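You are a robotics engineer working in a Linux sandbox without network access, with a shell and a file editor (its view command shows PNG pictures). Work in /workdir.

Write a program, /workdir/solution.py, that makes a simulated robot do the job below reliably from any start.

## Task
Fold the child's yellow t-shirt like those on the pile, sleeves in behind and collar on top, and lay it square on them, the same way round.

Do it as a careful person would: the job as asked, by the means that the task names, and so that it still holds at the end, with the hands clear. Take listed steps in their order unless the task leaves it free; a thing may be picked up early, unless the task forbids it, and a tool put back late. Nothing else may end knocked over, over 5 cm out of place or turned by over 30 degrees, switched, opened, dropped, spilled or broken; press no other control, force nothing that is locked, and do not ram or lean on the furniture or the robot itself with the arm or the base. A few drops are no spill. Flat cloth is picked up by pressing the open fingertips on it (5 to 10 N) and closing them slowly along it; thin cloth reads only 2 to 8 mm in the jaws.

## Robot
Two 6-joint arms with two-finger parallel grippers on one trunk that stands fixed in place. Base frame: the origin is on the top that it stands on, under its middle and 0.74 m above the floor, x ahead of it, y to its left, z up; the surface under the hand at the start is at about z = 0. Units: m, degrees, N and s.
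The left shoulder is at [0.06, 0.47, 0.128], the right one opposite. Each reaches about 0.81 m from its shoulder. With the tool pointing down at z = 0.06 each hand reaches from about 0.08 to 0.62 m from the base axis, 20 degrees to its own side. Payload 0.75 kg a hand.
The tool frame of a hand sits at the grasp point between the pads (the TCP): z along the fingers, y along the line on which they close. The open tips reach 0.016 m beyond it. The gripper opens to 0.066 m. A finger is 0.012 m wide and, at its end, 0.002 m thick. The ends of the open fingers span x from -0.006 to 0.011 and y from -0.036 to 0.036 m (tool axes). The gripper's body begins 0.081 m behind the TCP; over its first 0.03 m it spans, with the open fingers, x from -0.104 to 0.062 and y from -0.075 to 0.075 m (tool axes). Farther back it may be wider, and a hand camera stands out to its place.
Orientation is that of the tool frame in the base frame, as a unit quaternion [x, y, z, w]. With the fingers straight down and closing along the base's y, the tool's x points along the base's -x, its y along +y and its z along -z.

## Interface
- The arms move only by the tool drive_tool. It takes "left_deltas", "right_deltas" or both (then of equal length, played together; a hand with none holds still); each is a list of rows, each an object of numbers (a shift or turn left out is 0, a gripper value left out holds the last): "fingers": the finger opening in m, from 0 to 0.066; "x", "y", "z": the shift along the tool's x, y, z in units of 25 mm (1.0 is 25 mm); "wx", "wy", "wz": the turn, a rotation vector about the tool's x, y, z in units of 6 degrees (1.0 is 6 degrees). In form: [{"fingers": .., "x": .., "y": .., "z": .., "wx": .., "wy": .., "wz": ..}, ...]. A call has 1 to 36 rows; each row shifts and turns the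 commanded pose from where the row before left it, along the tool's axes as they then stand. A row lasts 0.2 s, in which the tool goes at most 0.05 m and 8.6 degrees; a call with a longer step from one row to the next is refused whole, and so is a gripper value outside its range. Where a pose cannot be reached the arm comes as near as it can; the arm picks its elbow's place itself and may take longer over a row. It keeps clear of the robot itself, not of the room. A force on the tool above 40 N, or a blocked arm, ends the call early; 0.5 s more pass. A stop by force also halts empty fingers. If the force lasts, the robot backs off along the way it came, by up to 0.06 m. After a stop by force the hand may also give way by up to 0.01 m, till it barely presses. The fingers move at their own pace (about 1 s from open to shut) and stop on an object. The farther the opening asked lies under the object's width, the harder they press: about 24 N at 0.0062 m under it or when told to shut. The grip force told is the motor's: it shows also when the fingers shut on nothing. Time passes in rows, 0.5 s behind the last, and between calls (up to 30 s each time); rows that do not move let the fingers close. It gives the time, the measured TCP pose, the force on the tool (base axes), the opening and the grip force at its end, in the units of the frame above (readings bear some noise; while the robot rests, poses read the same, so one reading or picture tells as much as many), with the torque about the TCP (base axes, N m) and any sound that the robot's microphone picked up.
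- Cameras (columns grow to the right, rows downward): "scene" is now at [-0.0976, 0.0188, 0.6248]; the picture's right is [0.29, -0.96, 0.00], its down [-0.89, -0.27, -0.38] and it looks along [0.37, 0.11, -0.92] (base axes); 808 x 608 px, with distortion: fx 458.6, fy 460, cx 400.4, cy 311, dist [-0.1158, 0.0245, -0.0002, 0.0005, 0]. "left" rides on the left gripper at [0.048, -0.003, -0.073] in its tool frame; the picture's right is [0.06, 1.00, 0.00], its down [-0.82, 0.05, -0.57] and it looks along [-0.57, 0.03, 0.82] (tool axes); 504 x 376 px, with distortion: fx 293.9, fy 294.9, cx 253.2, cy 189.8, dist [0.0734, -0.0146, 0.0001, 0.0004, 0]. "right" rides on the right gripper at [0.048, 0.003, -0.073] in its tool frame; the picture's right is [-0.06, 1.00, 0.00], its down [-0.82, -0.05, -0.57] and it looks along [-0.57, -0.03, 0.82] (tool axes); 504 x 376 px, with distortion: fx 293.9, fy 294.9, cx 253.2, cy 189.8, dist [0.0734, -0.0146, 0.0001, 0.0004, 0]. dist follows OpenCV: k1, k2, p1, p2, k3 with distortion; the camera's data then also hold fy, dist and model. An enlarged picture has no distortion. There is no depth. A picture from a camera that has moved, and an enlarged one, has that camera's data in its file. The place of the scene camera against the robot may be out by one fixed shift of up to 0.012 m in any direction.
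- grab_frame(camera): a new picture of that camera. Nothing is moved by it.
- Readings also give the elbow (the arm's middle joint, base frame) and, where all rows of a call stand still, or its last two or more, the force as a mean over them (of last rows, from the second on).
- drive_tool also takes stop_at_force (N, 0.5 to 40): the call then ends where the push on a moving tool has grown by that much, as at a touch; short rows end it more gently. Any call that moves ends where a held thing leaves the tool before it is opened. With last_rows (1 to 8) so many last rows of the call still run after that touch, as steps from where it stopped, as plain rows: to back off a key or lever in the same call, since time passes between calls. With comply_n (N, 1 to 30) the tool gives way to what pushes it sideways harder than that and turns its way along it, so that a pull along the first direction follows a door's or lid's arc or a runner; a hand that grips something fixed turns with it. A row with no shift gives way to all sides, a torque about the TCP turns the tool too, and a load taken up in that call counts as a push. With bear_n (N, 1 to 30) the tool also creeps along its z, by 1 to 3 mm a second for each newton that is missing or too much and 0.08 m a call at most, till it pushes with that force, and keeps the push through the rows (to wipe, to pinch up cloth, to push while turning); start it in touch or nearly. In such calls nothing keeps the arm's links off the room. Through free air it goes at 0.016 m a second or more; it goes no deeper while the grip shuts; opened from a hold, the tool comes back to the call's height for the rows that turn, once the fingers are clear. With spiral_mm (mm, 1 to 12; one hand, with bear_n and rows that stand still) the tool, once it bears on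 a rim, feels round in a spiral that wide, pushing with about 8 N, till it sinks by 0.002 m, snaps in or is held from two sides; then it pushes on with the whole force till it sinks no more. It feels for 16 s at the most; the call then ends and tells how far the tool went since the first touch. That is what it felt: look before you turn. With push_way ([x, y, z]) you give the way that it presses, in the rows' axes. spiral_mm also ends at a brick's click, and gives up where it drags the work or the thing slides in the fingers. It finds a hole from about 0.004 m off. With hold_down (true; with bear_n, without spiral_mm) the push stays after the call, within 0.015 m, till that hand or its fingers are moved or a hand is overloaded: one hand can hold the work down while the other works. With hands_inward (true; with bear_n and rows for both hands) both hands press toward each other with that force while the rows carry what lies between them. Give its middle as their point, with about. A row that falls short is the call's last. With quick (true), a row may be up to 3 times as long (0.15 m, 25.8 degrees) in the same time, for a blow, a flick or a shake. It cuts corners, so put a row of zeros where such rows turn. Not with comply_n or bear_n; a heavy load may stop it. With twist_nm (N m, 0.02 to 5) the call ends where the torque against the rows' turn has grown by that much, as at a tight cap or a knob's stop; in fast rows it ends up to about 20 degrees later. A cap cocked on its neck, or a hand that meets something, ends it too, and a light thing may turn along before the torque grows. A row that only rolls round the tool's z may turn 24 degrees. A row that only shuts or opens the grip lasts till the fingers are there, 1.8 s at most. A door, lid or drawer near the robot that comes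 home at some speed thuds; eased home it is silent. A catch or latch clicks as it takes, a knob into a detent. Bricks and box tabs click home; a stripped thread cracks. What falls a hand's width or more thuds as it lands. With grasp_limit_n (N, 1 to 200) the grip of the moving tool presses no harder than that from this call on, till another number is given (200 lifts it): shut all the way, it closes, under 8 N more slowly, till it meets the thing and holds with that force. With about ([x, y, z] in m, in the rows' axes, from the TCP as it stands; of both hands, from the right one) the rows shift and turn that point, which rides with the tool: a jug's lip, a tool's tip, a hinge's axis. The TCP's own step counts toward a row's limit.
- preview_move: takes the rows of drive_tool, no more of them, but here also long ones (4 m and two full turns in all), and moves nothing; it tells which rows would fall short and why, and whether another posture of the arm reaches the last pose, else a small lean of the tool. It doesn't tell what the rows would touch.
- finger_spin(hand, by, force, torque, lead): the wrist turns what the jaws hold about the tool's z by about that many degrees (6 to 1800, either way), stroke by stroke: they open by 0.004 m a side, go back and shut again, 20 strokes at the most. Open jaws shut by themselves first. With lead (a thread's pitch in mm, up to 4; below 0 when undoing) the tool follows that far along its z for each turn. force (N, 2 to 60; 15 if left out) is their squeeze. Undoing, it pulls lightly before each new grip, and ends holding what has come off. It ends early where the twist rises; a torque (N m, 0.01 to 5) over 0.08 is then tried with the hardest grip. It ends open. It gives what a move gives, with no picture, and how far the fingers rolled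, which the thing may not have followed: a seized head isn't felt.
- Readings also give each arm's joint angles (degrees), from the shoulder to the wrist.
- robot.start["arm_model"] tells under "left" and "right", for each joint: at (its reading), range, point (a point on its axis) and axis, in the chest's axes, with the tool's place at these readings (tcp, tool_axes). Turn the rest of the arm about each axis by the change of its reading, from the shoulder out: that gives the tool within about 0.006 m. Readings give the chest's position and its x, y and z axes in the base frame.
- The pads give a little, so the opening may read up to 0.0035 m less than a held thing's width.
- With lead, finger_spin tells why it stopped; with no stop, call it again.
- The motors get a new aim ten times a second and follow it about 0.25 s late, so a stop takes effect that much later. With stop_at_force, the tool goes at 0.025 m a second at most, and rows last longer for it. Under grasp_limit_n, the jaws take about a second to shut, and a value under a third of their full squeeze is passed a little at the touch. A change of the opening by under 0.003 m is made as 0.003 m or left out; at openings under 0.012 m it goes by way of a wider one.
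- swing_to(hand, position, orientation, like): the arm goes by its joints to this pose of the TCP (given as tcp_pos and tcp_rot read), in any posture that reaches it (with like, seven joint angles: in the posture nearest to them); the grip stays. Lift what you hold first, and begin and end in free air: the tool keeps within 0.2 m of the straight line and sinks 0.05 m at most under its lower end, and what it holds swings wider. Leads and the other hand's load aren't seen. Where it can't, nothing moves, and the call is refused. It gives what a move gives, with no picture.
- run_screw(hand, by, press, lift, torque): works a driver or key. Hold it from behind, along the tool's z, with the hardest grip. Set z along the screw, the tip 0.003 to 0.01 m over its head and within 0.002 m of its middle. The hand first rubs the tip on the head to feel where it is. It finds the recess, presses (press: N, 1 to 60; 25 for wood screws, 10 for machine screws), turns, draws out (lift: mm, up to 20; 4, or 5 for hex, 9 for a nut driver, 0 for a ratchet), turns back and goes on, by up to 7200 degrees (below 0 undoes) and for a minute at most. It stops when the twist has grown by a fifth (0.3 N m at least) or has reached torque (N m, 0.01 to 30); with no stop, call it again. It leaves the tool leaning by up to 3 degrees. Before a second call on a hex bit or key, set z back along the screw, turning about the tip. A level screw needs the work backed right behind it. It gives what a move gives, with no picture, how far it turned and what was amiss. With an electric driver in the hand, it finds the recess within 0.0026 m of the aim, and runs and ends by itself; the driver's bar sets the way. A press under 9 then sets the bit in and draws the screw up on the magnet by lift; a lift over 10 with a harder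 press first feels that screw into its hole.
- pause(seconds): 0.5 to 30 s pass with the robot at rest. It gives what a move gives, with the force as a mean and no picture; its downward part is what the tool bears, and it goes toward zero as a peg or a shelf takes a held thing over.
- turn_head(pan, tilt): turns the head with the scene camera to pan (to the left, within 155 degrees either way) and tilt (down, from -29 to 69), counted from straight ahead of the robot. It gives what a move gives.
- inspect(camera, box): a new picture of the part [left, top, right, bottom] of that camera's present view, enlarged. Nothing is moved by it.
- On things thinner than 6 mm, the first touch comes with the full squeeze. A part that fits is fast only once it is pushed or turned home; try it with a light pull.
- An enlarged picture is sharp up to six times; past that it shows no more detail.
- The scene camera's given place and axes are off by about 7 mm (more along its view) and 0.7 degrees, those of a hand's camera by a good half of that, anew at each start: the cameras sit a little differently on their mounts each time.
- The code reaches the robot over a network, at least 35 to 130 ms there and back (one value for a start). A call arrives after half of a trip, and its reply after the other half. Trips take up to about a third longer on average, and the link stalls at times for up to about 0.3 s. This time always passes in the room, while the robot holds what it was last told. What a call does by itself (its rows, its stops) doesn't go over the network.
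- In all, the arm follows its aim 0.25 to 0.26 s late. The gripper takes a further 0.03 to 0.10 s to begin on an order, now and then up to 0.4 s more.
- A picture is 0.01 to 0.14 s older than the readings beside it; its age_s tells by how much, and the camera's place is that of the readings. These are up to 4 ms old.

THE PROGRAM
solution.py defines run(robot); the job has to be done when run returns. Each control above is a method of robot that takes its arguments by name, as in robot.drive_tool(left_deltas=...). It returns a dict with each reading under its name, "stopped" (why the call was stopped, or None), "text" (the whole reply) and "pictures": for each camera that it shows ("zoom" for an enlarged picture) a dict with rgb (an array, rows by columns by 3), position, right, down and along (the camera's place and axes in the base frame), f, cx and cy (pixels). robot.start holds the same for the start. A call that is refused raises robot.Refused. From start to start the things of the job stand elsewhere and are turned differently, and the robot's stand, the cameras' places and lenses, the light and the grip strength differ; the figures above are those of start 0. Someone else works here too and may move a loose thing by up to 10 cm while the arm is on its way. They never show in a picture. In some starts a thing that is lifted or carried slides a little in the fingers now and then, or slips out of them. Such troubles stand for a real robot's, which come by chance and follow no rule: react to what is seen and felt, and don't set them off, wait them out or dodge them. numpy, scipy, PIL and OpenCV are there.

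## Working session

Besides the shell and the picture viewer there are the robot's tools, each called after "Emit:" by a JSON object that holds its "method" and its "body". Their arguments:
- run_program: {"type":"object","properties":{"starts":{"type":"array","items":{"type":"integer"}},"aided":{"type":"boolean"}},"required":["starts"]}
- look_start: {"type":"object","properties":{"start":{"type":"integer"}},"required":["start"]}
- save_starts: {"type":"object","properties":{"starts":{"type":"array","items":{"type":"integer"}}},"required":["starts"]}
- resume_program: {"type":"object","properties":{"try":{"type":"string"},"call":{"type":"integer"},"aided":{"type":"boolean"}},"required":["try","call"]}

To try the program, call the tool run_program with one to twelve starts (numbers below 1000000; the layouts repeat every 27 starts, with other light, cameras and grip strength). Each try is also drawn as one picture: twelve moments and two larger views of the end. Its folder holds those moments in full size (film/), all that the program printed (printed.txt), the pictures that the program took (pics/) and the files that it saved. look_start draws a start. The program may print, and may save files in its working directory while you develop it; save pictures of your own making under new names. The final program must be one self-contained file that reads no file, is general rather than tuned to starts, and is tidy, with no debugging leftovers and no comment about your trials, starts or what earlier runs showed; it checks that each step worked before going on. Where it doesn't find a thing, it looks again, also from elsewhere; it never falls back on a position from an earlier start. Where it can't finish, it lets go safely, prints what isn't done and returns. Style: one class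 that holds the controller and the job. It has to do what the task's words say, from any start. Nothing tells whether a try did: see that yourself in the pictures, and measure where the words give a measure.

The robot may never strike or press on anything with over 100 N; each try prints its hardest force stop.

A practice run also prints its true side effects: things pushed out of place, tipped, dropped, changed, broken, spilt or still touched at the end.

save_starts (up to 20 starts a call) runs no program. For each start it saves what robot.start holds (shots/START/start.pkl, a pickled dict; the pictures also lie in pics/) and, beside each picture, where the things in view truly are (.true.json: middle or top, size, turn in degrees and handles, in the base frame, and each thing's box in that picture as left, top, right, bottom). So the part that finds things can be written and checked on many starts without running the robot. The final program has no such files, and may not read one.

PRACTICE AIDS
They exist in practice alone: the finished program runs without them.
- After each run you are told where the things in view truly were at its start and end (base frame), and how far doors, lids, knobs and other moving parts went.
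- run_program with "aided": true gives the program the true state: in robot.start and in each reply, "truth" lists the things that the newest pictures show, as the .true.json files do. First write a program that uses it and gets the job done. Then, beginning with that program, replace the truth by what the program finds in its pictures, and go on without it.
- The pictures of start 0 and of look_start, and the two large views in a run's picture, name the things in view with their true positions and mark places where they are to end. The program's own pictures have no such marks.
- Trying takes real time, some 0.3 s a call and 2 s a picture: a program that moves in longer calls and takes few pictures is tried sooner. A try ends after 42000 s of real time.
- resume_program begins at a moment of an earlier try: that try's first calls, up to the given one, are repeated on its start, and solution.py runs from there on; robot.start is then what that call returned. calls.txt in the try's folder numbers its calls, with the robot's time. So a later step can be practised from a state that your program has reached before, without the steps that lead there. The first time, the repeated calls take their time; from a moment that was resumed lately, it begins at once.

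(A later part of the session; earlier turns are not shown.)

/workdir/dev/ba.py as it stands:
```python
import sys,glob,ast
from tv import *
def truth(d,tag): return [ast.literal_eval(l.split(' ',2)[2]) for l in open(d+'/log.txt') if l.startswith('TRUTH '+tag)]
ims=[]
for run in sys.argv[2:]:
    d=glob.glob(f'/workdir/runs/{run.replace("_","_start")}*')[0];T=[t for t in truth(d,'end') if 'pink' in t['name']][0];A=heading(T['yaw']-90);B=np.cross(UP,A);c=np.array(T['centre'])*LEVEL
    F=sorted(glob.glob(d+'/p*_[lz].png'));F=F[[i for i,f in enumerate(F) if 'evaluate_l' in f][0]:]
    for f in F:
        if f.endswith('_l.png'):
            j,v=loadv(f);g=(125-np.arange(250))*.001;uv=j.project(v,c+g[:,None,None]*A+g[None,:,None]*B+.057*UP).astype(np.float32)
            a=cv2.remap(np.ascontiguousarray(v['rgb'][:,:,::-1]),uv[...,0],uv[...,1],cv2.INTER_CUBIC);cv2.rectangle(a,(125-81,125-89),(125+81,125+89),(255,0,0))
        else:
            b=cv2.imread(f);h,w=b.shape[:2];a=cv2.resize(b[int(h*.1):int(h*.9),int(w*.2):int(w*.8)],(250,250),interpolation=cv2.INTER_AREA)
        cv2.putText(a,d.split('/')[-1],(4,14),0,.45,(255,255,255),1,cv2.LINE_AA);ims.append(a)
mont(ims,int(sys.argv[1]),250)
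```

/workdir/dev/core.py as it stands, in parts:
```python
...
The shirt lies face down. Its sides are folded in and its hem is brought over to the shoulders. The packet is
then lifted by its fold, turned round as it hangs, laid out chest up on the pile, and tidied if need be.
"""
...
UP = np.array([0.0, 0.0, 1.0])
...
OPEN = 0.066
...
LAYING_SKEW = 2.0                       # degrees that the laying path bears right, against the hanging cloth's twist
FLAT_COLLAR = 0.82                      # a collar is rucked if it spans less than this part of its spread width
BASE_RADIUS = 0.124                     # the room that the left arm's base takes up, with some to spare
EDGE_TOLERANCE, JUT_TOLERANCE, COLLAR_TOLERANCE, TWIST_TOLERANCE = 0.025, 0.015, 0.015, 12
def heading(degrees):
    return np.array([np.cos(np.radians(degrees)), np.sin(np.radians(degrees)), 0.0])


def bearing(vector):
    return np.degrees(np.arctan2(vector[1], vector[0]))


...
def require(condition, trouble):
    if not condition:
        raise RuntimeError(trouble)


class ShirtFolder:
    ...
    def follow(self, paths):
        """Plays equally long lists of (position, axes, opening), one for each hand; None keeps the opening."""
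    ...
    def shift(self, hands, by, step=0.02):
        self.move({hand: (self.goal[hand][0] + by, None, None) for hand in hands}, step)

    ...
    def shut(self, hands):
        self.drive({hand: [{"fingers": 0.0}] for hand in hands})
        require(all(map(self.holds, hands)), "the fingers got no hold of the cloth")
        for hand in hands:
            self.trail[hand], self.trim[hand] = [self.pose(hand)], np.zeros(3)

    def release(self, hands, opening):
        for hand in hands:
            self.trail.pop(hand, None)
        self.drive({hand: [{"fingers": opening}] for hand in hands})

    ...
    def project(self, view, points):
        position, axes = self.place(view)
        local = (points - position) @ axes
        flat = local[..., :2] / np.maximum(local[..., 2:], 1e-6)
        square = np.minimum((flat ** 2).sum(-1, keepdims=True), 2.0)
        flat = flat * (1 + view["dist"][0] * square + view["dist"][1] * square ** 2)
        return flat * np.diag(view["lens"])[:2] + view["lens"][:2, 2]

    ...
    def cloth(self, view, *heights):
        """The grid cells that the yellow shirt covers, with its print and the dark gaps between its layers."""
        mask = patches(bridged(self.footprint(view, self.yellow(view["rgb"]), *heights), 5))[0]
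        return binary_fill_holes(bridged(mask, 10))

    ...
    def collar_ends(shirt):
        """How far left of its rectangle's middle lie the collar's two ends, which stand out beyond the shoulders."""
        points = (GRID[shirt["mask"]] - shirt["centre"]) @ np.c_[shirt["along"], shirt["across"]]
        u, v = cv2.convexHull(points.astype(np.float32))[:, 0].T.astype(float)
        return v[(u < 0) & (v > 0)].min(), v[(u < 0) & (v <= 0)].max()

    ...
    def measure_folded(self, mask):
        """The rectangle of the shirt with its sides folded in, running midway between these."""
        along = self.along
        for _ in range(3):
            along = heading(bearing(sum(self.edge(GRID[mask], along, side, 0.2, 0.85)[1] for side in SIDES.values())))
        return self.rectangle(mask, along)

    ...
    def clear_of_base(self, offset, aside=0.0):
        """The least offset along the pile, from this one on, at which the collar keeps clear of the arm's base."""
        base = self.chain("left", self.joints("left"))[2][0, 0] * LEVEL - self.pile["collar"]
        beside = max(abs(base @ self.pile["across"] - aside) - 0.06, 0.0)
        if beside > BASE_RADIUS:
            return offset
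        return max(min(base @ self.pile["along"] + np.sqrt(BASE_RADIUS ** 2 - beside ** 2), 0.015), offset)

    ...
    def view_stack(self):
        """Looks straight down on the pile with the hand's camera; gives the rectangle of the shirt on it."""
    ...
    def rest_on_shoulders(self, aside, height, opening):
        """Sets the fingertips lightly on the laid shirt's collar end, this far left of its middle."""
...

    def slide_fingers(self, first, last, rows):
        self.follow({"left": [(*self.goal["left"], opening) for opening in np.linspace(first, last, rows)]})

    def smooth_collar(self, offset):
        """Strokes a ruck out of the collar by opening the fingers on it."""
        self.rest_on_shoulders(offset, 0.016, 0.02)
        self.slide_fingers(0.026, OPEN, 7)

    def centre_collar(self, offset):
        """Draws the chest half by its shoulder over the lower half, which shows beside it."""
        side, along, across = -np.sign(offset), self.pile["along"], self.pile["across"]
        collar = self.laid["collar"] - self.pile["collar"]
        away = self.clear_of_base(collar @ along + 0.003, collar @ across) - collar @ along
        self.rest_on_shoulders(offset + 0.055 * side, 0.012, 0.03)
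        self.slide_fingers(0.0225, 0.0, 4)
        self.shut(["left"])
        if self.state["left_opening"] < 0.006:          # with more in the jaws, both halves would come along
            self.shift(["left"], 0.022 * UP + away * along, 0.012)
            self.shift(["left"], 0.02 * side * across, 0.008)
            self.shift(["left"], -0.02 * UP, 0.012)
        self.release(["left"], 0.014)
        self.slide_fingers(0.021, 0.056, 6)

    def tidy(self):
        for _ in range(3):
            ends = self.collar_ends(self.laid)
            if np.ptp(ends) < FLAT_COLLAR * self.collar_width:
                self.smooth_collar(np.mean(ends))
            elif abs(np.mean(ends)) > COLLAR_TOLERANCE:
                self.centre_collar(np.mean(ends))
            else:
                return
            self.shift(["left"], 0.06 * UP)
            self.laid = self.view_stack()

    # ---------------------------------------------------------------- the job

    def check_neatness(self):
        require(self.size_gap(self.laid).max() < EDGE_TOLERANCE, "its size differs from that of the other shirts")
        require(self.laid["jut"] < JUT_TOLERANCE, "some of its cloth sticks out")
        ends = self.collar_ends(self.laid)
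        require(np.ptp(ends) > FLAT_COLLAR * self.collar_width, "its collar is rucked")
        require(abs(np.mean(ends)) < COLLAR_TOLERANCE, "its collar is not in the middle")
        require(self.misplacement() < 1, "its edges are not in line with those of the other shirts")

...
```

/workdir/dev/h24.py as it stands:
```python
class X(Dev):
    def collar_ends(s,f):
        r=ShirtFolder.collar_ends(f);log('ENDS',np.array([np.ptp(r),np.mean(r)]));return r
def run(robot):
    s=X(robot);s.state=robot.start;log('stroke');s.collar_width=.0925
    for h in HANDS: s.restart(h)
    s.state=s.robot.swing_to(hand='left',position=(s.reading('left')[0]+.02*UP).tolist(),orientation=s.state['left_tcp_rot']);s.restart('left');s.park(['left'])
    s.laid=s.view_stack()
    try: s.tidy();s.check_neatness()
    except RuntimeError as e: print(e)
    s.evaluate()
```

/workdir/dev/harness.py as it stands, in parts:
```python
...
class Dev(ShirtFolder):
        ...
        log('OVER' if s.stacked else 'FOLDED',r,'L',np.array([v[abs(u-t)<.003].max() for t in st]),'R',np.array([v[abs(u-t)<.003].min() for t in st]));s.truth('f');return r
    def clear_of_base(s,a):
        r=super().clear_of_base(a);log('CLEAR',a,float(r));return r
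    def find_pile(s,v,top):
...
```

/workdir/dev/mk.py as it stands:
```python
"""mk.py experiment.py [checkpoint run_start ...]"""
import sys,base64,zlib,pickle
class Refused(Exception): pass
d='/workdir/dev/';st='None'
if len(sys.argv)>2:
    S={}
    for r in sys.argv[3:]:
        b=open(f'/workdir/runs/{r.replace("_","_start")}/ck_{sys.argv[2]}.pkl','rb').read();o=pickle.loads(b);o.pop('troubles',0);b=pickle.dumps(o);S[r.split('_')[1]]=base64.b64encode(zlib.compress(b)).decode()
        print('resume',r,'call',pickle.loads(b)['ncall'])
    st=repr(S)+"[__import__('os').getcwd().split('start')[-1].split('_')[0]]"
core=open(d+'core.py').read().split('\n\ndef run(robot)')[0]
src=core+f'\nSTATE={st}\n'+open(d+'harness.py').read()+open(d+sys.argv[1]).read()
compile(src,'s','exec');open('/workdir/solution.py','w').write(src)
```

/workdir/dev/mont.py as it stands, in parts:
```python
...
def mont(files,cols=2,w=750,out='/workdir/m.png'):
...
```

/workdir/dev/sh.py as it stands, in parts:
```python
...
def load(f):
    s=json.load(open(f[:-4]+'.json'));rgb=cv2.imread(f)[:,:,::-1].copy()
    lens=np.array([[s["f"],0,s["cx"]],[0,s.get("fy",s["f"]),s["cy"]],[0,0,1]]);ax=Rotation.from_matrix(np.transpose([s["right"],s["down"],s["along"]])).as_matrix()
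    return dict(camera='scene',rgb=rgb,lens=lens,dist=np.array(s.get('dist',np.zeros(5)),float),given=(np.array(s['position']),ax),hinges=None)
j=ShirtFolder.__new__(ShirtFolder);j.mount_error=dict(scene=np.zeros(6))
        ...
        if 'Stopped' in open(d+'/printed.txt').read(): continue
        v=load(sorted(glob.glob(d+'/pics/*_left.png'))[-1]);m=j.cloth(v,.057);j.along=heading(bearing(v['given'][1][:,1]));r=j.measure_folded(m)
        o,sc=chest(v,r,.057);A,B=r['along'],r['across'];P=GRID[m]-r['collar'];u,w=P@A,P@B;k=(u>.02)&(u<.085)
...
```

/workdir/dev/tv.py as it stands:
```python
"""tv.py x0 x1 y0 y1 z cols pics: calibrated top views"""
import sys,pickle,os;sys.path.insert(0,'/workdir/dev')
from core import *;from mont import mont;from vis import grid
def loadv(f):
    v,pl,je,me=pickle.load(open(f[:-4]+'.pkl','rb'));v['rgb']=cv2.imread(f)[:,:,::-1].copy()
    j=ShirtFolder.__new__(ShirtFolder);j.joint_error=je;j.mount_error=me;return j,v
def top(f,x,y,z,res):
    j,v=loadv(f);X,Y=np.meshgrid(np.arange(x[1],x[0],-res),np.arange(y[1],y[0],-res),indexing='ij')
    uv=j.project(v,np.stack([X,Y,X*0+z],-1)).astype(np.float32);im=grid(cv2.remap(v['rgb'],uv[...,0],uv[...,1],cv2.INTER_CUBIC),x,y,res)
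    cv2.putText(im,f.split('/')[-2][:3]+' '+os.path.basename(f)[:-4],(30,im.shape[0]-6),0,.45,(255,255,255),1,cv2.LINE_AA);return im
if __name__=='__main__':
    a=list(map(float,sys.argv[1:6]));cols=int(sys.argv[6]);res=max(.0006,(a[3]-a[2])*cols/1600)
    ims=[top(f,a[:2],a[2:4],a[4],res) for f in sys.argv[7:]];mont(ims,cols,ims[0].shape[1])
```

Emit:
{"method": "resume_program", "body": {"try": "074_start748", "call": 142, "aided": true}}

```text
start 748: the program crashed; ended at 191 s after 5 calls; force stops 0; side effects: none; picture: runs/111_start748/film.png
truly, at the start (base frame, m): yellow t-shirt middle [0.241, 0.02, 0.002], its own corners (two of the hem, then the upper outer ends) [[0.423, 0.155, 0.002], [0.424, -0.114, 0.005], [0.154, -0.189, 0.003], [0.153, 0.229, 0.003]], the middle of its top edge [0.081, 0.02, 0.002], 100% lying open; folded pink t-shirt middle [0.313, 0.337, 0.03], turned 103.0 degrees; folded teal t-shirt middle [0.313, 0.34, 0.01], turned 100.0 degrees
truly, at the end (base frame, m): yellow t-shirt middle [0.326, 0.338, 0.055], its own corners (two of the hem, then the upper outer ends) [[0.265, 0.244, 0.04], [0.225, 0.369, 0.05], [0.323, 0.294, 0.052], [0.306, 0.379, 0.065]], the middle of its top edge [0.234, 0.328, 0.045], 29% lying open; folded pink t-shirt middle [0.313, 0.337, 0.03], turned 103.0 degrees; folded teal t-shirt middle [0.313, 0.34, 0.01], turned 100.0 degrees
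Traceback (most recent call last):
  File "solution.py", line 1021, in run
    try: s.tidy();s.check_neatness()
         ~~~~~~^^
  File "solution.py", line 897, in tidy
    self.centre_collar(np.mean(ends))
    ~~~~~~~~~~~~~~~~~~^^^^^^^^^^^^^^^
  File "solution.py", line 880, in centre_collar
    away = self.clear_of_base(collar @ along + 0.003, collar @ across) - collar @ along
           ~~~~~~~~~~~~~~~~~~^^^^^^^^^^^^^^^^^^^^^^^^^^^^^^^^^^^^^^^^^
TypeError: Dev.clear_of_base() takes 2 positional arguments but 3 were given
```

Emit:
{"method": "resume_program", "body": {"try": "053_start50", "call": 138, "aided": true}}

```text
start 50: the program ran to its end; ended at 191 s after 7 calls; force stops 0; side effects: none; picture: runs/112_start50/film.png
truly, at the start (base frame, m): yellow t-shirt middle [0.241, 0.02, 0.002], its own corners (two of the hem, then the upper outer ends) [[0.424, 0.155, 0.002], [0.423, -0.114, 0.005], [0.154, -0.189, 0.003], [0.154, 0.229, 0.003]], the middle of its top edge [0.081, 0.02, 0.002], 100% lying open; folded pink t-shirt middle [0.268, 0.418, 0.03], turned 66.0 degrees; folded teal t-shirt middle [0.275, 0.429, 0.01], turned 64.0 degrees
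truly, at the end (base frame, m): yellow t-shirt middle [0.273, 0.411, 0.058], its own corners (two of the hem, then the upper outer ends) [[0.17, 0.389, 0.041], [0.236, 0.462, 0.042], [0.25, 0.384, 0.056], [0.265, 0.451, 0.066]], the middle of its top edge [0.215, 0.425, 0.046], 26% lying open; folded pink t-shirt middle [0.268, 0.418, 0.03], turned 66.0 degrees; folded teal t-shirt middle [0.275, 0.429, 0.01], turned 64.0 degrees
```

```bash
cd /workdir/dev && python3 - <<'E'
h=open('harness.py').read().replace("def clear_of_base(s,a):\n        r=super().clear_of_base(a)","def clear_of_base(s,a,b=0.):\n        r=super().clear_of_base(a,b)");open('harness.py','w').write(h)
s=open('core.py').read()
a=s.index('    def tidy(self):');b=s.index('    # ---------------------------------------------------------------- the job')
s=s[:a]+'''    def tidy(self):
        """Strokes the collar flat, and goes on correcting while it is rucked or off centre."""
        for strokes in range(4):
            ends = self.collar_ends(self.laid)
            flat, offset = np.ptp(ends) > FLAT_COLLAR * self.collar_width, np.mean(ends)
            if flat and abs(offset) > COLLAR_TOLERANCE:
                self.centre_collar(offset)
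            elif flat and strokes:
                return
            else:
                self.smooth_collar(offset)
            self.shift(["left"], 0.06 * UP)
            self.laid = self.view_stack()

'''+s[b:]
s=s.replace("and tidied if need be","and tidied")
open('core.py','w').write(s)
E
python3 mk.py h24.py end 074_748 065_732 065_730 053_50
```

```text
resume 074_748 call 142
resume 065_732 call 142
resume 065_730 call 147
resume 053_50 call 138
```

Emit:
{"method": "resume_program", "body": {"try": "065_start732", "call": 142, "aided": true}}

```text
start 732: the program ran to its end; ended at 223 s after 24 calls; force stops 0; side effects: none; picture: runs/113_start732/film.png
truly, at the start (base frame, m): yellow t-shirt middle [0.241, 0.02, 0.002], its own corners (two of the hem, then the upper outer ends) [[0.424, 0.155, 0.002], [0.423, -0.114, 0.005], [0.154, -0.189, 0.003], [0.154, 0.229, 0.003]], the middle of its top edge [0.081, 0.02, 0.002], 100% lying open; folded pink t-shirt middle [0.28, 0.391, 0.03], turned 115.0 degrees; folded teal t-shirt middle [0.279, 0.394, 0.01], turned 112.0 degrees
truly, at the end (base frame, m): yellow t-shirt middle [0.291, 0.391, 0.055], its own corners (two of the hem, then the upper outer ends) [[0.227, 0.332, 0.042], [0.193, 0.447, 0.049], [0.3, 0.347, 0.06], [0.255, 0.414, 0.049]], the middle of its top edge [0.213, 0.345, 0.042], 30% lying open; folded pink t-shirt middle [0.28, 0.391, 0.03], turned 115.0 degrees; folded teal t-shirt middle [0.279, 0.394, 0.01], turned 112.0 degrees
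```

Emit:
{"method": "resume_program", "body": {"try": "065_start730", "call": 147, "aided": true}}

```text
start 730: the program ran to its end; ended at 223 s after 22 calls; force stops 0; side effects: none; picture: runs/114_start730/film.png
truly, at the start (base frame, m): yellow t-shirt middle [0.241, 0.02, 0.002], its own corners (two of the hem, then the upper outer ends) [[0.423, 0.155, 0.002], [0.424, -0.114, 0.005], [0.154, -0.189, 0.003], [0.153, 0.229, 0.003]], the middle of its top edge [0.081, 0.02, 0.002], 100% lying open; folded pink t-shirt middle [0.255, 0.354, 0.03], turned 64.0 degrees; folded teal t-shirt middle [0.262, 0.363, 0.01], turned 62.0 degrees
truly, at the end (base frame, m): yellow t-shirt middle [0.271, 0.36, 0.054], its own corners (two of the hem, then the upper outer ends) [[0.162, 0.36, 0.043], [0.227, 0.463, 0.027], [0.25, 0.324, 0.065], [0.284, 0.403, 0.05]], the middle of its top edge [0.192, 0.409, 0.055], 29% lying open; folded pink t-shirt middle [0.255, 0.354, 0.03], turned 64.0 degrees; folded teal t-shirt middle [0.262, 0.363, 0.01], turned 62.0 degrees
```

Emit:
{"method": "resume_program", "body": {"try": "074_start748", "call": 142, "aided": true}}

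```text
start 748: the program ran to its end; ended at 220 s after 22 calls; force stops 0; side effects: none; picture: runs/115_start748/film.png
truly, at the start (base frame, m): yellow t-shirt middle [0.241, 0.02, 0.002], its own corners (two of the hem, then the upper outer ends) [[0.423, 0.155, 0.002], [0.424, -0.114, 0.005], [0.154, -0.189, 0.003], [0.153, 0.229, 0.003]], the middle of its top edge [0.081, 0.02, 0.002], 100% lying open; folded pink t-shirt middle [0.313, 0.337, 0.03], turned 103.0 degrees; folded teal t-shirt middle [0.313, 0.34, 0.01], turned 100.0 degrees
truly, at the end (base frame, m): yellow t-shirt middle [0.327, 0.334, 0.055], its own corners (two of the hem, then the upper outer ends) [[0.263, 0.242, 0.038], [0.227, 0.368, 0.051], [0.323, 0.292, 0.049], [0.305, 0.376, 0.064]], the middle of its top edge [0.244, 0.313, 0.042], 28% lying open; folded pink t-shirt middle [0.313, 0.337, 0.03], turned 102.0 degrees; folded teal t-shirt middle [0.313, 0.34, 0.01], turned 100.0 degrees
```

Emit:
{"method": "resume_program", "body": {"try": "053_start50", "call": 138, "aided": true}}

```text
start 50: the program ran to its end; ended at 201 s after 15 calls; force stops 0; side effects: none; picture: runs/116_start50/film.png
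truly, at the start (base frame, m): yellow t-shirt middle [0.241, 0.02, 0.002], its own corners (two of the hem, then the upper outer ends) [[0.424, 0.155, 0.002], [0.423, -0.114, 0.005], [0.154, -0.189, 0.003], [0.154, 0.229, 0.003]], the middle of its top edge [0.081, 0.02, 0.002], 100% lying open; folded pink t-shirt middle [0.268, 0.418, 0.03], turned 66.0 degrees; folded teal t-shirt middle [0.275, 0.429, 0.01], turned 64.0 degrees
truly, at the end (base frame, m): yellow t-shirt middle [0.274, 0.415, 0.056], its own corners (two of the hem, then the upper outer ends) [[0.169, 0.387, 0.04], [0.243, 0.47, 0.042], [0.25, 0.387, 0.057], [0.273, 0.459, 0.064]], the middle of its top edge [0.209, 0.442, 0.043], 28% lying open; folded pink t-shirt middle [0.268, 0.418, 0.03], turned 66.0 degrees; folded teal t-shirt middle [0.275, 0.429, 0.01], turned 64.0 degrees
```

```bash
cd /workdir/dev && cp core.py ../solution.py; python3 ba.py 4 113_732 114_730 115_748 116_50; for r in 113 114 115 116; do grep -h -E "ENDS|CLEAR" ../runs/${r}*/log.txt | cut -c1-120 | tr '\n' ' '; grep -h " shut " ../runs/${r}*/log.txt | awk '{print $NF}'; done
```

```text
ENDS [ 62 -18] ENDS [ 74 -17] ENDS [ 82 -11] ENDS [ 82 -11] ENDS [ 78 -18] CLEAR -0.0035 -0.0035 ENDS [78 -1] ENDS [78 -1] 3.4
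ENDS [93 18] CLEAR -0.0063 -0.0063 ENDS [85  6] ENDS [85  6] 2.7
ENDS [96 -7] ENDS [76  7] ENDS [76  7] 
```

View /workdir/m.png

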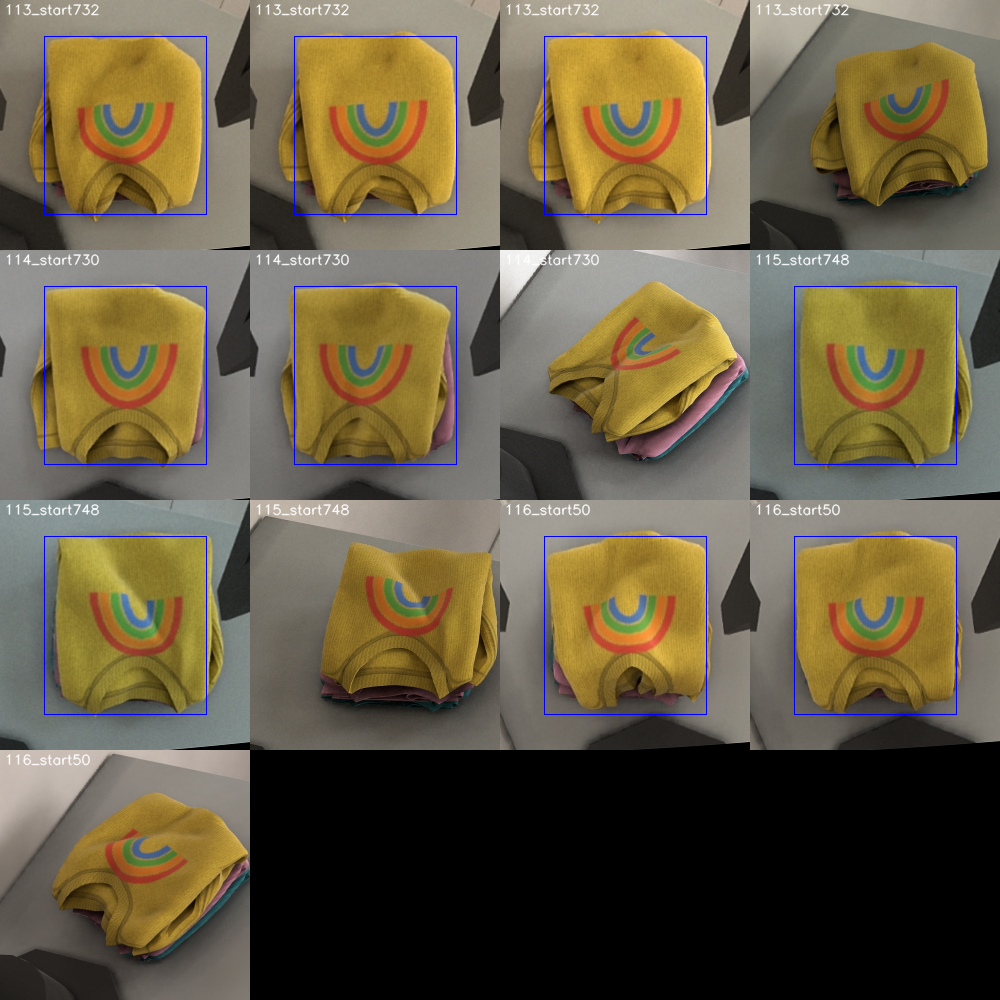

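```bash
cd /workdir/dev && python3 - <<'E'
s=open('core.py').read()
a=s.index('    def slide_fingers(self');b=s.index('    # ---------------------------------------------------------------- the job')
s=s[:a]+'''    def slide_fingers(self, first, last, rows):
        self.follow({"left": [(*self.goal["left"], opening) for opening in np.linspace(first, last, rows)]})

    def spread_and_look(self, first, last):
        """Opens the fingers slowly on the cloth, which strokes it flat, and views the result."""
        self.slide_fingers(first, last, 7)
        self.shift(["left"], 0.06 * UP)
        self.laid = self.view_stack()

    def centre_collar(self, offset):
        """Draws the chest half by its shoulder over the lower half, which shows beside it."""
        side, along, across = -np.sign(offset), self.pile["along"], self.pile["across"]
        collar = self.laid["collar"] - self.pile["collar"]
        away = self.clear_of_base(collar @ along + 0.003, collar @ across) - collar @ along
        self.rest_on_shoulders(offset + 0.055 * side, 0.012, 0.03)
        self.slide_fingers(0.0225, 0.0, 4)
        self.shut(["left"])
        if self.state["left_opening"] < 0.006:          # with more in the jaws, both halves would come along
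            self.shift(["left"], 0.022 * UP + away * along, 0.012)
            self.shift(["left"], 0.02 * side * across, 0.008)
            self.shift(["left"], -0.02 * UP, 0.012)
        self.release(["left"], 0.014)
        self.spread_and_look(0.02, 0.056)

    def smooth_collar(self):
        self.rest_on_shoulders(self.collar_state()[1], 0.016, 0.02)
        self.spread_and_look(0.026, OPEN)

    def collar_state(self):
        """The laid shirt's collar: its span as a part of its spread width, and how far it lies left of the middle."""
        ends = self.collar_ends(self.laid)
        return np.ptp(ends) / self.collar_width, np.mean(ends)

    def tidy(self):
        """Brings the collar to the middle and strokes it flat, till it is seen to be both."""
        span, offset = self.collar_state()
        for _ in range(3):
            if span > 0.6 and abs(offset) > COLLAR_TOLERANCE:
                self.centre_collar(offset)
            self.smooth_collar()
            span, offset = self.collar_state()
            if span > FLAT_COLLAR and abs(offset) < COLLAR_TOLERANCE:
                return

'''+s[b:]
o='''        ends = self.collar_ends(self.laid)
        require(np.ptp(ends) > FLAT_COLLAR * self.collar_width, "its collar is rucked")
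        require(abs(np.mean(ends)) < COLLAR_TOLERANCE, "its collar is not in the middle")
''';assert o in s
s=s.replace(o,'''        require(span > FLAT_COLLAR, "its collar is rucked")
        require(abs(offset) < COLLAR_TOLERANCE, "its collar is not in the middle")
''').replace('''    def check_neatness(self):
''','''    def check_neatness(self):
        span, offset = self.collar_state()
''')
open('core.py','w').write(s)
E
python3 mk.py h24.py end 074_748 065_732 065_730 053_50
```

```text
resume 074_748 call 142
resume 065_732 call 142
resume 065_730 call 147
resume 053_50 call 138
```

Emit:
{"method": "resume_program", "body": {"try": "065_start732", "call": 142, "aided": true}}

```text
start 732: the program ran to its end; ended at 236 s after 30 calls; force stops 0; side effects: none; picture: runs/117_start732/film.png
truly, at the start (base frame, m): yellow t-shirt middle [0.241, 0.02, 0.002], its own corners (two of the hem, then the upper outer ends) [[0.424, 0.155, 0.002], [0.423, -0.114, 0.005], [0.154, -0.189, 0.003], [0.154, 0.229, 0.003]], the middle of its top edge [0.081, 0.02, 0.002], 100% lying open; folded pink t-shirt middle [0.28, 0.391, 0.03], turned 115.0 degrees; folded teal t-shirt middle [0.279, 0.394, 0.01], turned 112.0 degrees
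truly, at the end (base frame, m): yellow t-shirt middle [0.29, 0.4, 0.055], its own corners (two of the hem, then the upper outer ends) [[0.226, 0.337, 0.042], [0.195, 0.452, 0.047], [0.293, 0.354, 0.06], [0.257, 0.429, 0.051]], the middle of its top edge [0.206, 0.38, 0.042], 28% lying open; folded pink t-shirt middle [0.28, 0.391, 0.03], turned 115.0 degrees; folded teal t-shirt middle [0.279, 0.394, 0.01], turned 112.0 degrees
```

Emit:
{"method": "resume_program", "body": {"try": "074_start748", "call": 142, "aided": true}}

```text
start 748: the program ran to its end; ended at 232 s after 30 calls; force stops 0; side effects: none; picture: runs/118_start748/film.png
truly, at the start (base frame, m): yellow t-shirt middle [0.241, 0.02, 0.002], its own corners (two of the hem, then the upper outer ends) [[0.423, 0.155, 0.002], [0.424, -0.114, 0.005], [0.154, -0.189, 0.003], [0.153, 0.229, 0.003]], the middle of its top edge [0.081, 0.02, 0.002], 100% lying open; folded pink t-shirt middle [0.313, 0.337, 0.03], turned 103.0 degrees; folded teal t-shirt middle [0.313, 0.34, 0.01], turned 100.0 degrees
truly, at the end (base frame, m): yellow t-shirt middle [0.326, 0.339, 0.054], its own corners (two of the hem, then the upper outer ends) [[0.263, 0.242, 0.04], [0.228, 0.385, 0.052], [0.318, 0.297, 0.048], [0.304, 0.382, 0.065]], the middle of its top edge [0.236, 0.326, 0.042], 29% lying open; folded pink t-shirt middle [0.313, 0.337, 0.03], turned 102.0 degrees; folded teal t-shirt middle [0.313, 0.34, 0.01], turned 100.0 degrees
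```

```bash
cd /workdir/dev && cp core.py ../solution.py; python3 ba.py 4 117_732 118_748; for r in 117 118; do grep -h -E "ENDS|CLEAR" ../runs/${r}*/log.txt | cut -c1-120 | tr '\n' ' '; grep -h " shut " ../runs/${r}*/log.txt | awk '{print $NF}'; done
```

```text
ENDS [ 63 -18] CLEAR -0.0120 0.0065 ENDS [62 -4] ENDS [78 -2] ENDS [78 -2] 3.0
ENDS [91 19] CLEAR -0.0070 -0.0070 ENDS [86  4] ENDS [92 13] ENDS [92 13] 2.3
```

View /workdir/m.png

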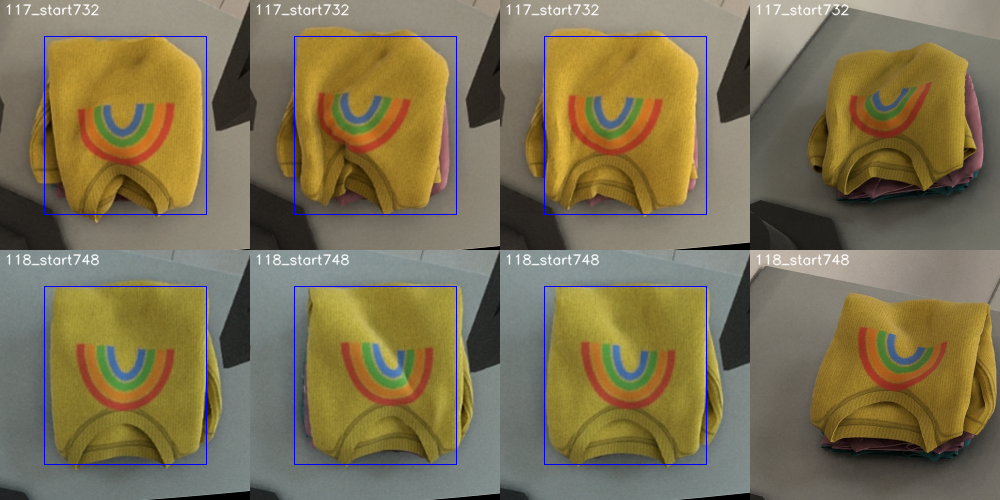

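```bash
cd /workdir/dev && python3 - <<'E'
s=open('core.py').read()
def rep(a,b):
    global s
    assert s.count(a)==1,a
    s=s.replace(a,b)
rep('''        collar = self.laid["collar"] - self.pile["collar"]
        away = self.clear_of_base(collar @ along + 0.003, collar @ across) - collar @ along
''','''        aside = (self.laid["collar"] - self.pile["collar"]) @ across
        away = max(self.clear_of_base(0.0, aside) - self.clear_of_base(0.0), 0.003)
''')
rep('''    def smooth_collar(self):
        self.rest_on_shoulders(self.collar_state()[1], 0.016, 0.02)
''','''    def smooth_collar(self, offset):
        self.rest_on_shoulders(offset, 0.016, 0.02)
''')
a=s.index('    def tidy(self):');b=s.index('    # ---------------------------------------------------------------- the job')
s=s[:a]+'''    def tidy(self):
        """Strokes the laid shirt flat, and goes on correcting while its collar is off centre or rucked."""
        for strokes in range(4):
            span, offset = self.collar_state()
            if span > CLEAR_COLLAR and abs(offset) > COLLAR_TOLERANCE:
                self.centre_collar(offset)
            elif span < FLAT_COLLAR or not strokes:
                self.smooth_collar(offset)
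            else:
                return

'''+s[b:]
rep('''FLAT_COLLAR = 0.82                      # a collar is rucked if it spans less than this part of its spread width
''','''CLEAR_COLLAR, FLAT_COLLAR = 0.6, 0.82   # the part of its width that a collar spans if both ends show, and if it is flat
''')
open('core.py','w').write(s)
E
awk 'length>120' core.py; python3 -m pyflakes core.py 2>&1 | head; cp core.py ../solution.py; cp core.py core_119.py; wc -l core.py; md5sum core.py
```

```text
python3.13: No module named pyflakes
953 core.py
7121d20e2a7c5d51abf26e41c384d0b5  core.py
```

Emit:
{"method": "run_program", "body": {"starts": [756,757,758,759,760,761,762,763,764,765,766,767]}}

```text
start 756: the program ran to its end; ended at 201 s after 148 calls; force stops 0; side effects: none; picture: runs/119_start756/film.png
truly, at the start (base frame, m): yellow t-shirt middle [0.241, 0.02, 0.002], its own corners (two of the hem, then the upper outer ends) [[0.424, 0.155, 0.002], [0.423, -0.114, 0.005], [0.154, -0.189, 0.003], [0.154, 0.229, 0.003]], the middle of its top edge [0.081, 0.02, 0.002], 100% lying open; folded pink t-shirt middle [0.295, 0.366, 0.03], turned 113.0 degrees; folded teal t-shirt middle [0.295, 0.369, 0.01], turned 110.0 degrees
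truly, at the end (base frame, m): yellow t-shirt middle [0.302, 0.375, 0.057], its own corners (two of the hem, then the upper outer ends) [[0.239, 0.34, 0.046], [0.212, 0.384, 0.042], [0.306, 0.334, 0.058], [0.277, 0.41, 0.064]], the middle of its top edge [0.217, 0.346, 0.042], 26% lying open; folded pink t-shirt middle [0.295, 0.366, 0.03], turned 113.0 degrees; folded teal t-shirt middle [0.295, 0.369, 0.01], turned 110.0 degrees
The shirt lies folded on the pile.

start 757: the program ran to its end; ended at 209 s after 151 calls; force stops 0; side effects: none; picture: runs/119_start757/film.png
truly, at the start (base frame, m): yellow t-shirt middle [0.241, 0.02, 0.002], its own corners (two of the hem, then the upper outer ends) [[0.424, 0.155, 0.002], [0.423, -0.114, 0.005], [0.154, -0.189, 0.003], [0.154, 0.229, 0.003]], the middle of its top edge [0.081, 0.02, 0.002], 100% lying open; folded pink t-shirt middle [0.255, 0.354, 0.03], turned 64.0 degrees; folded teal t-shirt middle [0.262, 0.362, 0.01], turned 62.0 degrees
truly, at the end (base frame, m): yellow t-shirt middle [0.267, 0.348, 0.055], its own corners (two of the hem, then the upper outer ends) [[0.181, 0.345, 0.042], [0.219, 0.44, 0.046], [0.239, 0.302, 0.06], [0.268, 0.39, 0.058]], the middle of its top edge [0.18, 0.385, 0.042], 29% lying open; folded pink t-shirt middle [0.255, 0.354, 0.03], turned 64.0 degrees; folded teal t-shirt middle [0.262, 0.362, 0.01], turned 62.0 degrees
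The shirt lies folded on the pile.

start 758: the program ran to its end; ended at 212 s after 153 calls; force stops 0; side effects: none; picture: runs/119_start758/film.png
truly, at the start (base frame, m): yellow t-shirt middle [0.241, 0.02, 0.002], its own corners (two of the hem, then the upper outer ends) [[0.423, 0.155, 0.002], [0.424, -0.114, 0.005], [0.154, -0.189, 0.003], [0.153, 0.229, 0.003]], the middle of its top edge [0.081, 0.02, 0.002], 100% lying open; folded pink t-shirt middle [0.312, 0.305, 0.03], turned 93.0 degrees; folded teal t-shirt middle [0.313, 0.313, 0.01], turned 91.0 degrees
truly, at the end (base frame, m): yellow t-shirt middle [0.327, 0.297, 0.054], its own corners (two of the hem, then the upper outer ends) [[0.234, 0.227, 0.031], [0.269, 0.373, 0.056], [0.307, 0.263, 0.059], [0.313, 0.34, 0.055]], the middle of its top edge [0.24, 0.294, 0.042], 30% lying open; folded pink t-shirt middle [0.312, 0.305, 0.03], turned 93.0 degrees; folded teal t-shirt middle [0.313, 0.313, 0.01], turned 91.0 degrees
The shirt lies folded on the pile.

start 759: the program ran to its end; ended at 254 s after 180 calls; force stops 0; side effects: none; picture: runs/119_start759/film.png
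truly, at the start (base frame, m): yellow t-shirt middle [0.241, 0.02, 0.002], its own corners (two of the hem, then the upper outer ends) [[0.423, 0.155, 0.002], [0.424, -0.114, 0.005], [0.154, -0.189, 0.003], [0.153, 0.229, 0.003]], the middle of its top edge [0.081, 0.02, 0.002], 100% lying open; folded pink t-shirt middle [0.28, 0.391, 0.03], turned 115.0 degrees; folded teal t-shirt middle [0.279, 0.394, 0.01], turned 112.0 degrees
truly, at the end (base frame, m): yellow t-shirt middle [0.284, 0.397, 0.056], its own corners (two of the hem, then the upper outer ends) [[0.233, 0.305, 0.042], [0.2, 0.44, 0.042], [0.282, 0.354, 0.063], [0.254, 0.43, 0.053]], the middle of its top edge [0.196, 0.383, 0.042], 29% lying open; folded pink t-shirt middle [0.28, 0.391, 0.03], turned 115.0 degrees; folded teal t-shirt middle [0.279, 0.394, 0.01], turned 112.0 degrees
The shirt lies on the pile, but is not folded neatly: its collar is rucked.

start 760: the program ran to its end; ended at 210 s after 147 calls; force stops 0; side effects: none; picture: runs/119_start760/film.png
truly, at the start (base frame, m): yellow t-shirt middle [0.241, 0.02, 0.002], its own corners (two of the hem, then the upper outer ends) [[0.423, 0.155, 0.002], [0.424, -0.114, 0.005], [0.154, -0.189, 0.003], [0.153, 0.229, 0.003]], the middle of its top edge [0.081, 0.02, 0.002], 100% lying open; folded pink t-shirt middle [0.275, 0.416, 0.03], turned 65.0 degrees; folded teal t-shirt middle [0.282, 0.425, 0.01], turned 62.0 degrees
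truly, at the end (base frame, m): yellow t-shirt middle [0.288, 0.41, 0.056], its own corners (two of the hem, then the upper outer ends) [[0.193, 0.433, 0.042], [0.259, 0.503, 0.046], [0.265, 0.376, 0.059], [0.289, 0.458, 0.058]], the middle of its top edge [0.204, 0.448, 0.042], 28% lying open; folded pink t-shirt middle [0.275, 0.416, 0.03], turned 65.0 degrees; folded teal t-shirt middle [0.282, 0.425, 0.01], turned 62.0 degrees
The shirt lies folded on the pile.

start 761: the program ran to its end; ended at 219 s after 153 calls; force stops 0; side effects: none; picture: runs/119_start761/film.png
truly, at the start (base frame, m): yellow t-shirt middle [0.241, 0.02, 0.002], its own corners (two of the hem, then the upper outer ends) [[0.424, 0.155, 0.002], [0.423, -0.114, 0.005], [0.154, -0.189, 0.003], [0.154, 0.229, 0.003]], the middle of its top edge [0.081, 0.02, 0.002], 100% lying open; folded pink t-shirt middle [0.247, 0.363, 0.03], turned 126.0 degrees; folded teal t-shirt middle [0.246, 0.374, 0.01], turned 123.0 degrees
truly, at the end (base frame, m): yellow t-shirt middle [0.252, 0.377, 0.058], its own corners (two of the hem, then the upper outer ends) [[0.2, 0.315, 0.042], [0.156, 0.375, 0.047], [0.255, 0.336, 0.064], [0.22, 0.41, 0.055]], the middle of its top edge [0.176, 0.331, 0.042], 27% lying open; folded pink t-shirt middle [0.247, 0.363, 0.03], turned 126.0 degrees; folded teal t-shirt middle [0.246, 0.374, 0.01], turned 123.0 degrees
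The shirt lies folded on the pile.

start 762: the program ran to its end; ended at 204 s after 151 calls; force stops 0; side effects: none; picture: runs/119_start762/film.png
truly, at the start (base frame, m): yellow t-shirt middle [0.241, 0.02, 0.002], its own corners (two of the hem, then the upper outer ends) [[0.424, 0.155, 0.002], [0.423, -0.114, 0.005], [0.154, -0.189, 0.003], [0.154, 0.229, 0.003]], the middle of its top edge [0.081, 0.02, 0.002], 100% lying open; folded pink t-shirt middle [0.299, 0.396, 0.03], turned 106.0 degrees; folded teal t-shirt middle [0.298, 0.399, 0.01], turned 103.0 degrees
truly, at the end (base frame, m): yellow t-shirt middle [0.31, 0.393, 0.055], its own corners (two of the hem, then the upper outer ends) [[0.234, 0.313, 0.043], [0.236, 0.42, 0.042], [0.319, 0.369, 0.049], [0.285, 0.432, 0.065]], the middle of its top edge [0.224, 0.366, 0.042], 28% lying open; folded pink t-shirt middle [0.299, 0.396, 0.03], turned 106.0 degrees; folded teal t-shirt middle [0.298, 0.399, 0.01], turned 103.0 degrees
The shirt lies folded on the pile.

start 763: the program ran to its end; ended at 210 s after 152 calls; force stops 0; side effects: none; picture: runs/119_start763/film.png
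truly, at the start (base frame, m): yellow t-shirt middle [0.241, 0.02, 0.002], its own corners (two of the hem, then the upper outer ends) [[0.423, 0.155, 0.002], [0.424, -0.114, 0.005], [0.154, -0.189, 0.003], [0.153, 0.229, 0.003]], the middle of its top edge [0.081, 0.02, 0.002], 100% lying open; folded pink t-shirt middle [0.306, 0.344, 0.03], turned 112.0 degrees; folded teal t-shirt middle [0.306, 0.347, 0.01], turned 109.0 degrees
truly, at the end (base frame, m): yellow t-shirt middle [0.318, 0.349, 0.056], its own corners (two of the hem, then the upper outer ends) [[0.247, 0.291, 0.042], [0.216, 0.368, 0.05], [0.325, 0.31, 0.058], [0.292, 0.386, 0.061]], the middle of its top edge [0.23, 0.323, 0.042], 26% lying open; folded pink t-shirt middle [0.306, 0.344, 0.03], turned 112.0 degrees; folded teal t-shirt middle [0.306, 0.347, 0.01], turned 109.0 degrees
The shirt lies folded on the pile.

start 764: the program ran to its end; ended at 249 s after 180 calls; force stops 0; side effects: none; picture: runs/119_start764/film.png
truly, at the start (base frame, m): yellow t-shirt middle [0.241, 0.02, 0.002], its own corners (two of the hem, then the upper outer ends) [[0.424, 0.155, 0.002], [0.423, -0.114, 0.005], [0.154, -0.189, 0.003], [0.154, 0.229, 0.003]], the middle of its top edge [0.081, 0.02, 0.002], 100% lying open; folded pink t-shirt middle [0.237, 0.358, 0.03], turned 66.0 degrees; folded teal t-shirt middle [0.244, 0.368, 0.01], turned 64.0 degrees
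truly, at the end (base frame, m): yellow t-shirt middle [0.258, 0.352, 0.056], its own corners (two of the hem, then the upper outer ends) [[0.164, 0.33, 0.043], [0.22, 0.442, 0.042], [0.236, 0.331, 0.059], [0.26, 0.398, 0.055]], the middle of its top edge [0.177, 0.393, 0.042], 29% lying open; folded pink t-shirt middle [0.237, 0.358, 0.03], turned 66.0 degrees; folded teal t-shirt middle [0.244, 0.368, 0.01], turned 64.0 degrees
The shirt lies on the pile, but is not folded neatly: its collar is rucked.

start 765: the program ran to its end; ended at 202 s after 156 calls; force stops 0; side effects: none; picture: runs/119_start765/film.png
truly, at the start (base frame, m): yellow t-shirt middle [0.241, 0.02, 0.002], its own corners (two of the hem, then the upper outer ends) [[0.424, 0.155, 0.002], [0.423, -0.114, 0.005], [0.154, -0.189, 0.003], [0.154, 0.229, 0.003]], the middle of its top edge [0.081, 0.02, 0.002], 100% lying open; folded pink t-shirt middle [0.264, 0.353, 0.03], turned 60.0 degrees; folded teal t-shirt middle [0.272, 0.359, 0.01], turned 58.0 degrees
truly, at the end (base frame, m): yellow t-shirt middle [0.268, 0.341, 0.054], its own corners (two of the hem, then the upper outer ends) [[0.164, 0.335, 0.041], [0.224, 0.449, 0.046], [0.249, 0.315, 0.061], [0.277, 0.383, 0.05]], the middle of its top edge [0.181, 0.366, 0.043], 30% lying open; folded pink t-shirt middle [0.264, 0.353, 0.03], turned 60.0 degrees; folded teal t-shirt middle [0.272, 0.359, 0.01], turned 58.0 degrees
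The shirt lies folded on the pile.

start 766: the program ran to its end; ended at 192 s after 146 calls; force stops 0; side effects: none; picture: runs/119_start766/film.png
truly, at the start (base frame, m): yellow t-shirt middle [0.241, 0.02, 0.002], its own corners (two of the hem, then the upper outer ends) [[0.423, 0.155, 0.002], [0.424, -0.114, 0.005], [0.154, -0.189, 0.003], [0.153, 0.229, 0.003]], the middle of its top edge [0.081, 0.02, 0.002], 100% lying open; folded pink t-shirt middle [0.279, 0.386, 0.03], turned 71.0 degrees; folded teal t-shirt middle [0.285, 0.399, 0.01], turned 68.0 degrees
truly, at the end (base frame, m): yellow t-shirt middle [0.293, 0.387, 0.057], its own corners (two of the hem, then the upper outer ends) [[0.216, 0.41, 0.044], [0.227, 0.43, 0.042], [0.275, 0.35, 0.054], [0.283, 0.428, 0.066]], the middle of its top edge [0.206, 0.413, 0.042], 26% lying open; folded pink t-shirt middle [0.279, 0.386, 0.03], turned 71.0 degrees; folded teal t-shirt middle [0.285, 0.399, 0.01], turned 68.0 degrees
The shirt lies folded on the pile.

start 767: the program ran to its end; ended at 204 s after 152 calls; force stops 0; side effects: none; picture: runs/119_start767/film.png
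truly, at the start (base frame, m): yellow t-shirt middle [0.241, 0.02, 0.002], its own corners (two of the hem, then the upper outer ends) [[0.424, 0.155, 0.002], [0.423, -0.114, 0.005], [0.154, -0.189, 0.003], [0.154, 0.229, 0.003]], the middle of its top edge [0.081, 0.02, 0.002], 100% lying open; folded pink t-shirt middle [0.259, 0.346, 0.03], turned 111.0 degrees; folded teal t-shirt middle [0.259, 0.35, 0.01], turned 108.0 degrees
truly, at the end (base frame, m): yellow t-shirt middle [0.271, 0.349, 0.056], its own corners (two of the hem, then the upper outer ends) [[0.197, 0.27, 0.042], [0.171, 0.374, 0.049], [0.282, 0.32, 0.06], [0.242, 0.393, 0.063]], the middle of its top edge [0.183, 0.325, 0.042], 27% lying open; folded pink t-shirt middle [0.259, 0.346, 0.03], turned 111.0 degrees; folded teal t-shirt middle [0.259, 0.35, 0.01], turned 108.0 degrees
The shirt lies folded on the pile.
```

```bash
cd /workdir/dev && cat /tmp/t074.txt | head -3; cat edges.py; cat > tidyseq.py <<'E'
"""tidyseq.py run [starts]: every overhead view of the laid shirt"""
from sh import *
ims=[]
for d in sorted(glob.glob(f'/workdir/runs/{sys.argv[1]}_start*')):
    if sys.argv[2:] and d.split('start')[-1] not in sys.argv[2:]: continue
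    r0=None
    for f in sorted(glob.glob(d+'/pics/*_left.png'))[9:]:
        v=load(f);m=j.cloth(v,.053);j.along=heading(bearing(v['given'][1][:,1])+180);j.along*=np.sign(j.along[0]);r=j.measure_folded(m);e=np.array(j.collar_ends(r))*1e3;r0=r0 or r
        g=(108-np.arange(216))*.001;uv=j.project(v,r0['centre']+.053*UP+g[:,None,None]*r0['along']+g[None,:,None]*r0['across']).astype(np.float32)
        im=cv2.remap(np.ascontiguousarray(v['rgb'][:,:,::-1]),uv[...,0],uv[...,1],cv2.INTER_CUBIC)
        cv2.putText(im,f"{d.split('start')[-1]} {np.ptp(e):.0f} {e.mean():.0f} {r['length']*1e3:.0f}x{r['width']*1e3:.0f} j{r['jut']*1e3:.0f}",(2,12),0,.42,(255,255,255),1,cv2.LINE_AA);ims.append(im)
mont(ims,6,216)
E
python3 tidyseq.py 119
```

```text
{741:((327,365),90,(339,364),(247,372),(250,319),(275,412)),
742:((277,418),100,(290,421),(200,413),(208,362),(229,440)),
743:((267,379),110,(283,377),(201,355),(217,308),(218,384)),
"""edges.py run truthfile: overhead outline anchored at the true neck point, against the true pile"""
import sys,glob,json;sys.path.insert(0,'/workdir/dev')
from core import *;from mont import mont
run=sys.argv[1];T=eval(open(sys.argv[2]).read())
def load(f):
    s=json.load(open(f[:-4]+'.json'));rgb=cv2.imread(f)[:,:,::-1].copy()
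    lens=np.array([[s["f"],0,s["cx"]],[0,s.get("fy",s["f"]),s["cy"]],[0,0,1]]);ax=Rotation.from_matrix(np.transpose([s["right"],s["down"],s["along"]])).as_matrix()
    return dict(camera='scene',rgb=rgb,lens=lens,dist=np.array(s.get('dist',np.zeros(5)),float),given=(np.array(s['position']),ax),hinges=None)
j=ShirtFolder.__new__(ShirtFolder);j.mount_error=dict(scene=np.zeros(6));ims=[]
for n,(pile,yaw,mid,neck,h1,h2) in T.items():
    d=f'/workdir/runs/{run}_start{n}';v=load(sorted(glob.glob(d+'/pics/*_left.png'))[-1]);m=j.cloth(v,.057)
    pile,mid,neck,h1,h2=(np.r_[p,0]/1e3 for p in(pile,mid,neck,h1,h2));A=heading(yaw-90);B=np.cross(UP,A)
    j.along=A;r=j.measure_folded(m);P=GRID[m]-r['centre'];u,w=P@r['along'],P@r['across']
    tips=[w[(s*w>0)][np.argmin(u[s*w>0])] for s in(1,-1)];wn=np.mean(tips);seen=r['centre']+wn*r['across']+u[abs(w-wn)<.002].min()*r['along']
    out=[]
    for rot in (0,bearing(mid-neck)-bearing(GRID[m].mean(0)-seen)):
        Q=(GRID[m]-seen)@turn(np.radians(rot)*UP).T+neck-pile;a,b=Q@A*1e3,Q@B*1e3
        out.append(f"collar {a.min()+89:+.0f} fold {a.max()-89:+.0f} right {b.min()+81.5:+.0f} left {b.max()-81.5:+.0f} twist {bearing(r['along'])+rot-yaw+90:+.0f}")
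    print(n,' | '.join(out),f"| jut {r['jut']*1e3:.0f} neck off {wn*1e3:+.0f} hem across {(h1-pile)@B*1e3:+.0f},{(h2-pile)@B*1e3:+.0f} along {(h1-pile)@A*1e3:+.0f},{(h2-pile)@A*1e3:+.0f}")
    s=load(sorted(glob.glob(d+'/pics/*_scene.png'))[-1]);x,y=j.project(s,pile+.04*UP).astype(int)
    im=cv2.resize(np.ascontiguousarray(s['rgb'][y-75:y+75,x-90:x+90,::-1]),(396,330),interpolation=cv2.INTER_CUBIC);cv2.putText(im,str(n),(4,16),0,.55,(255,255,255),1,cv2.LINE_AA);ims.append(im)
mont(ims,4,396)
```

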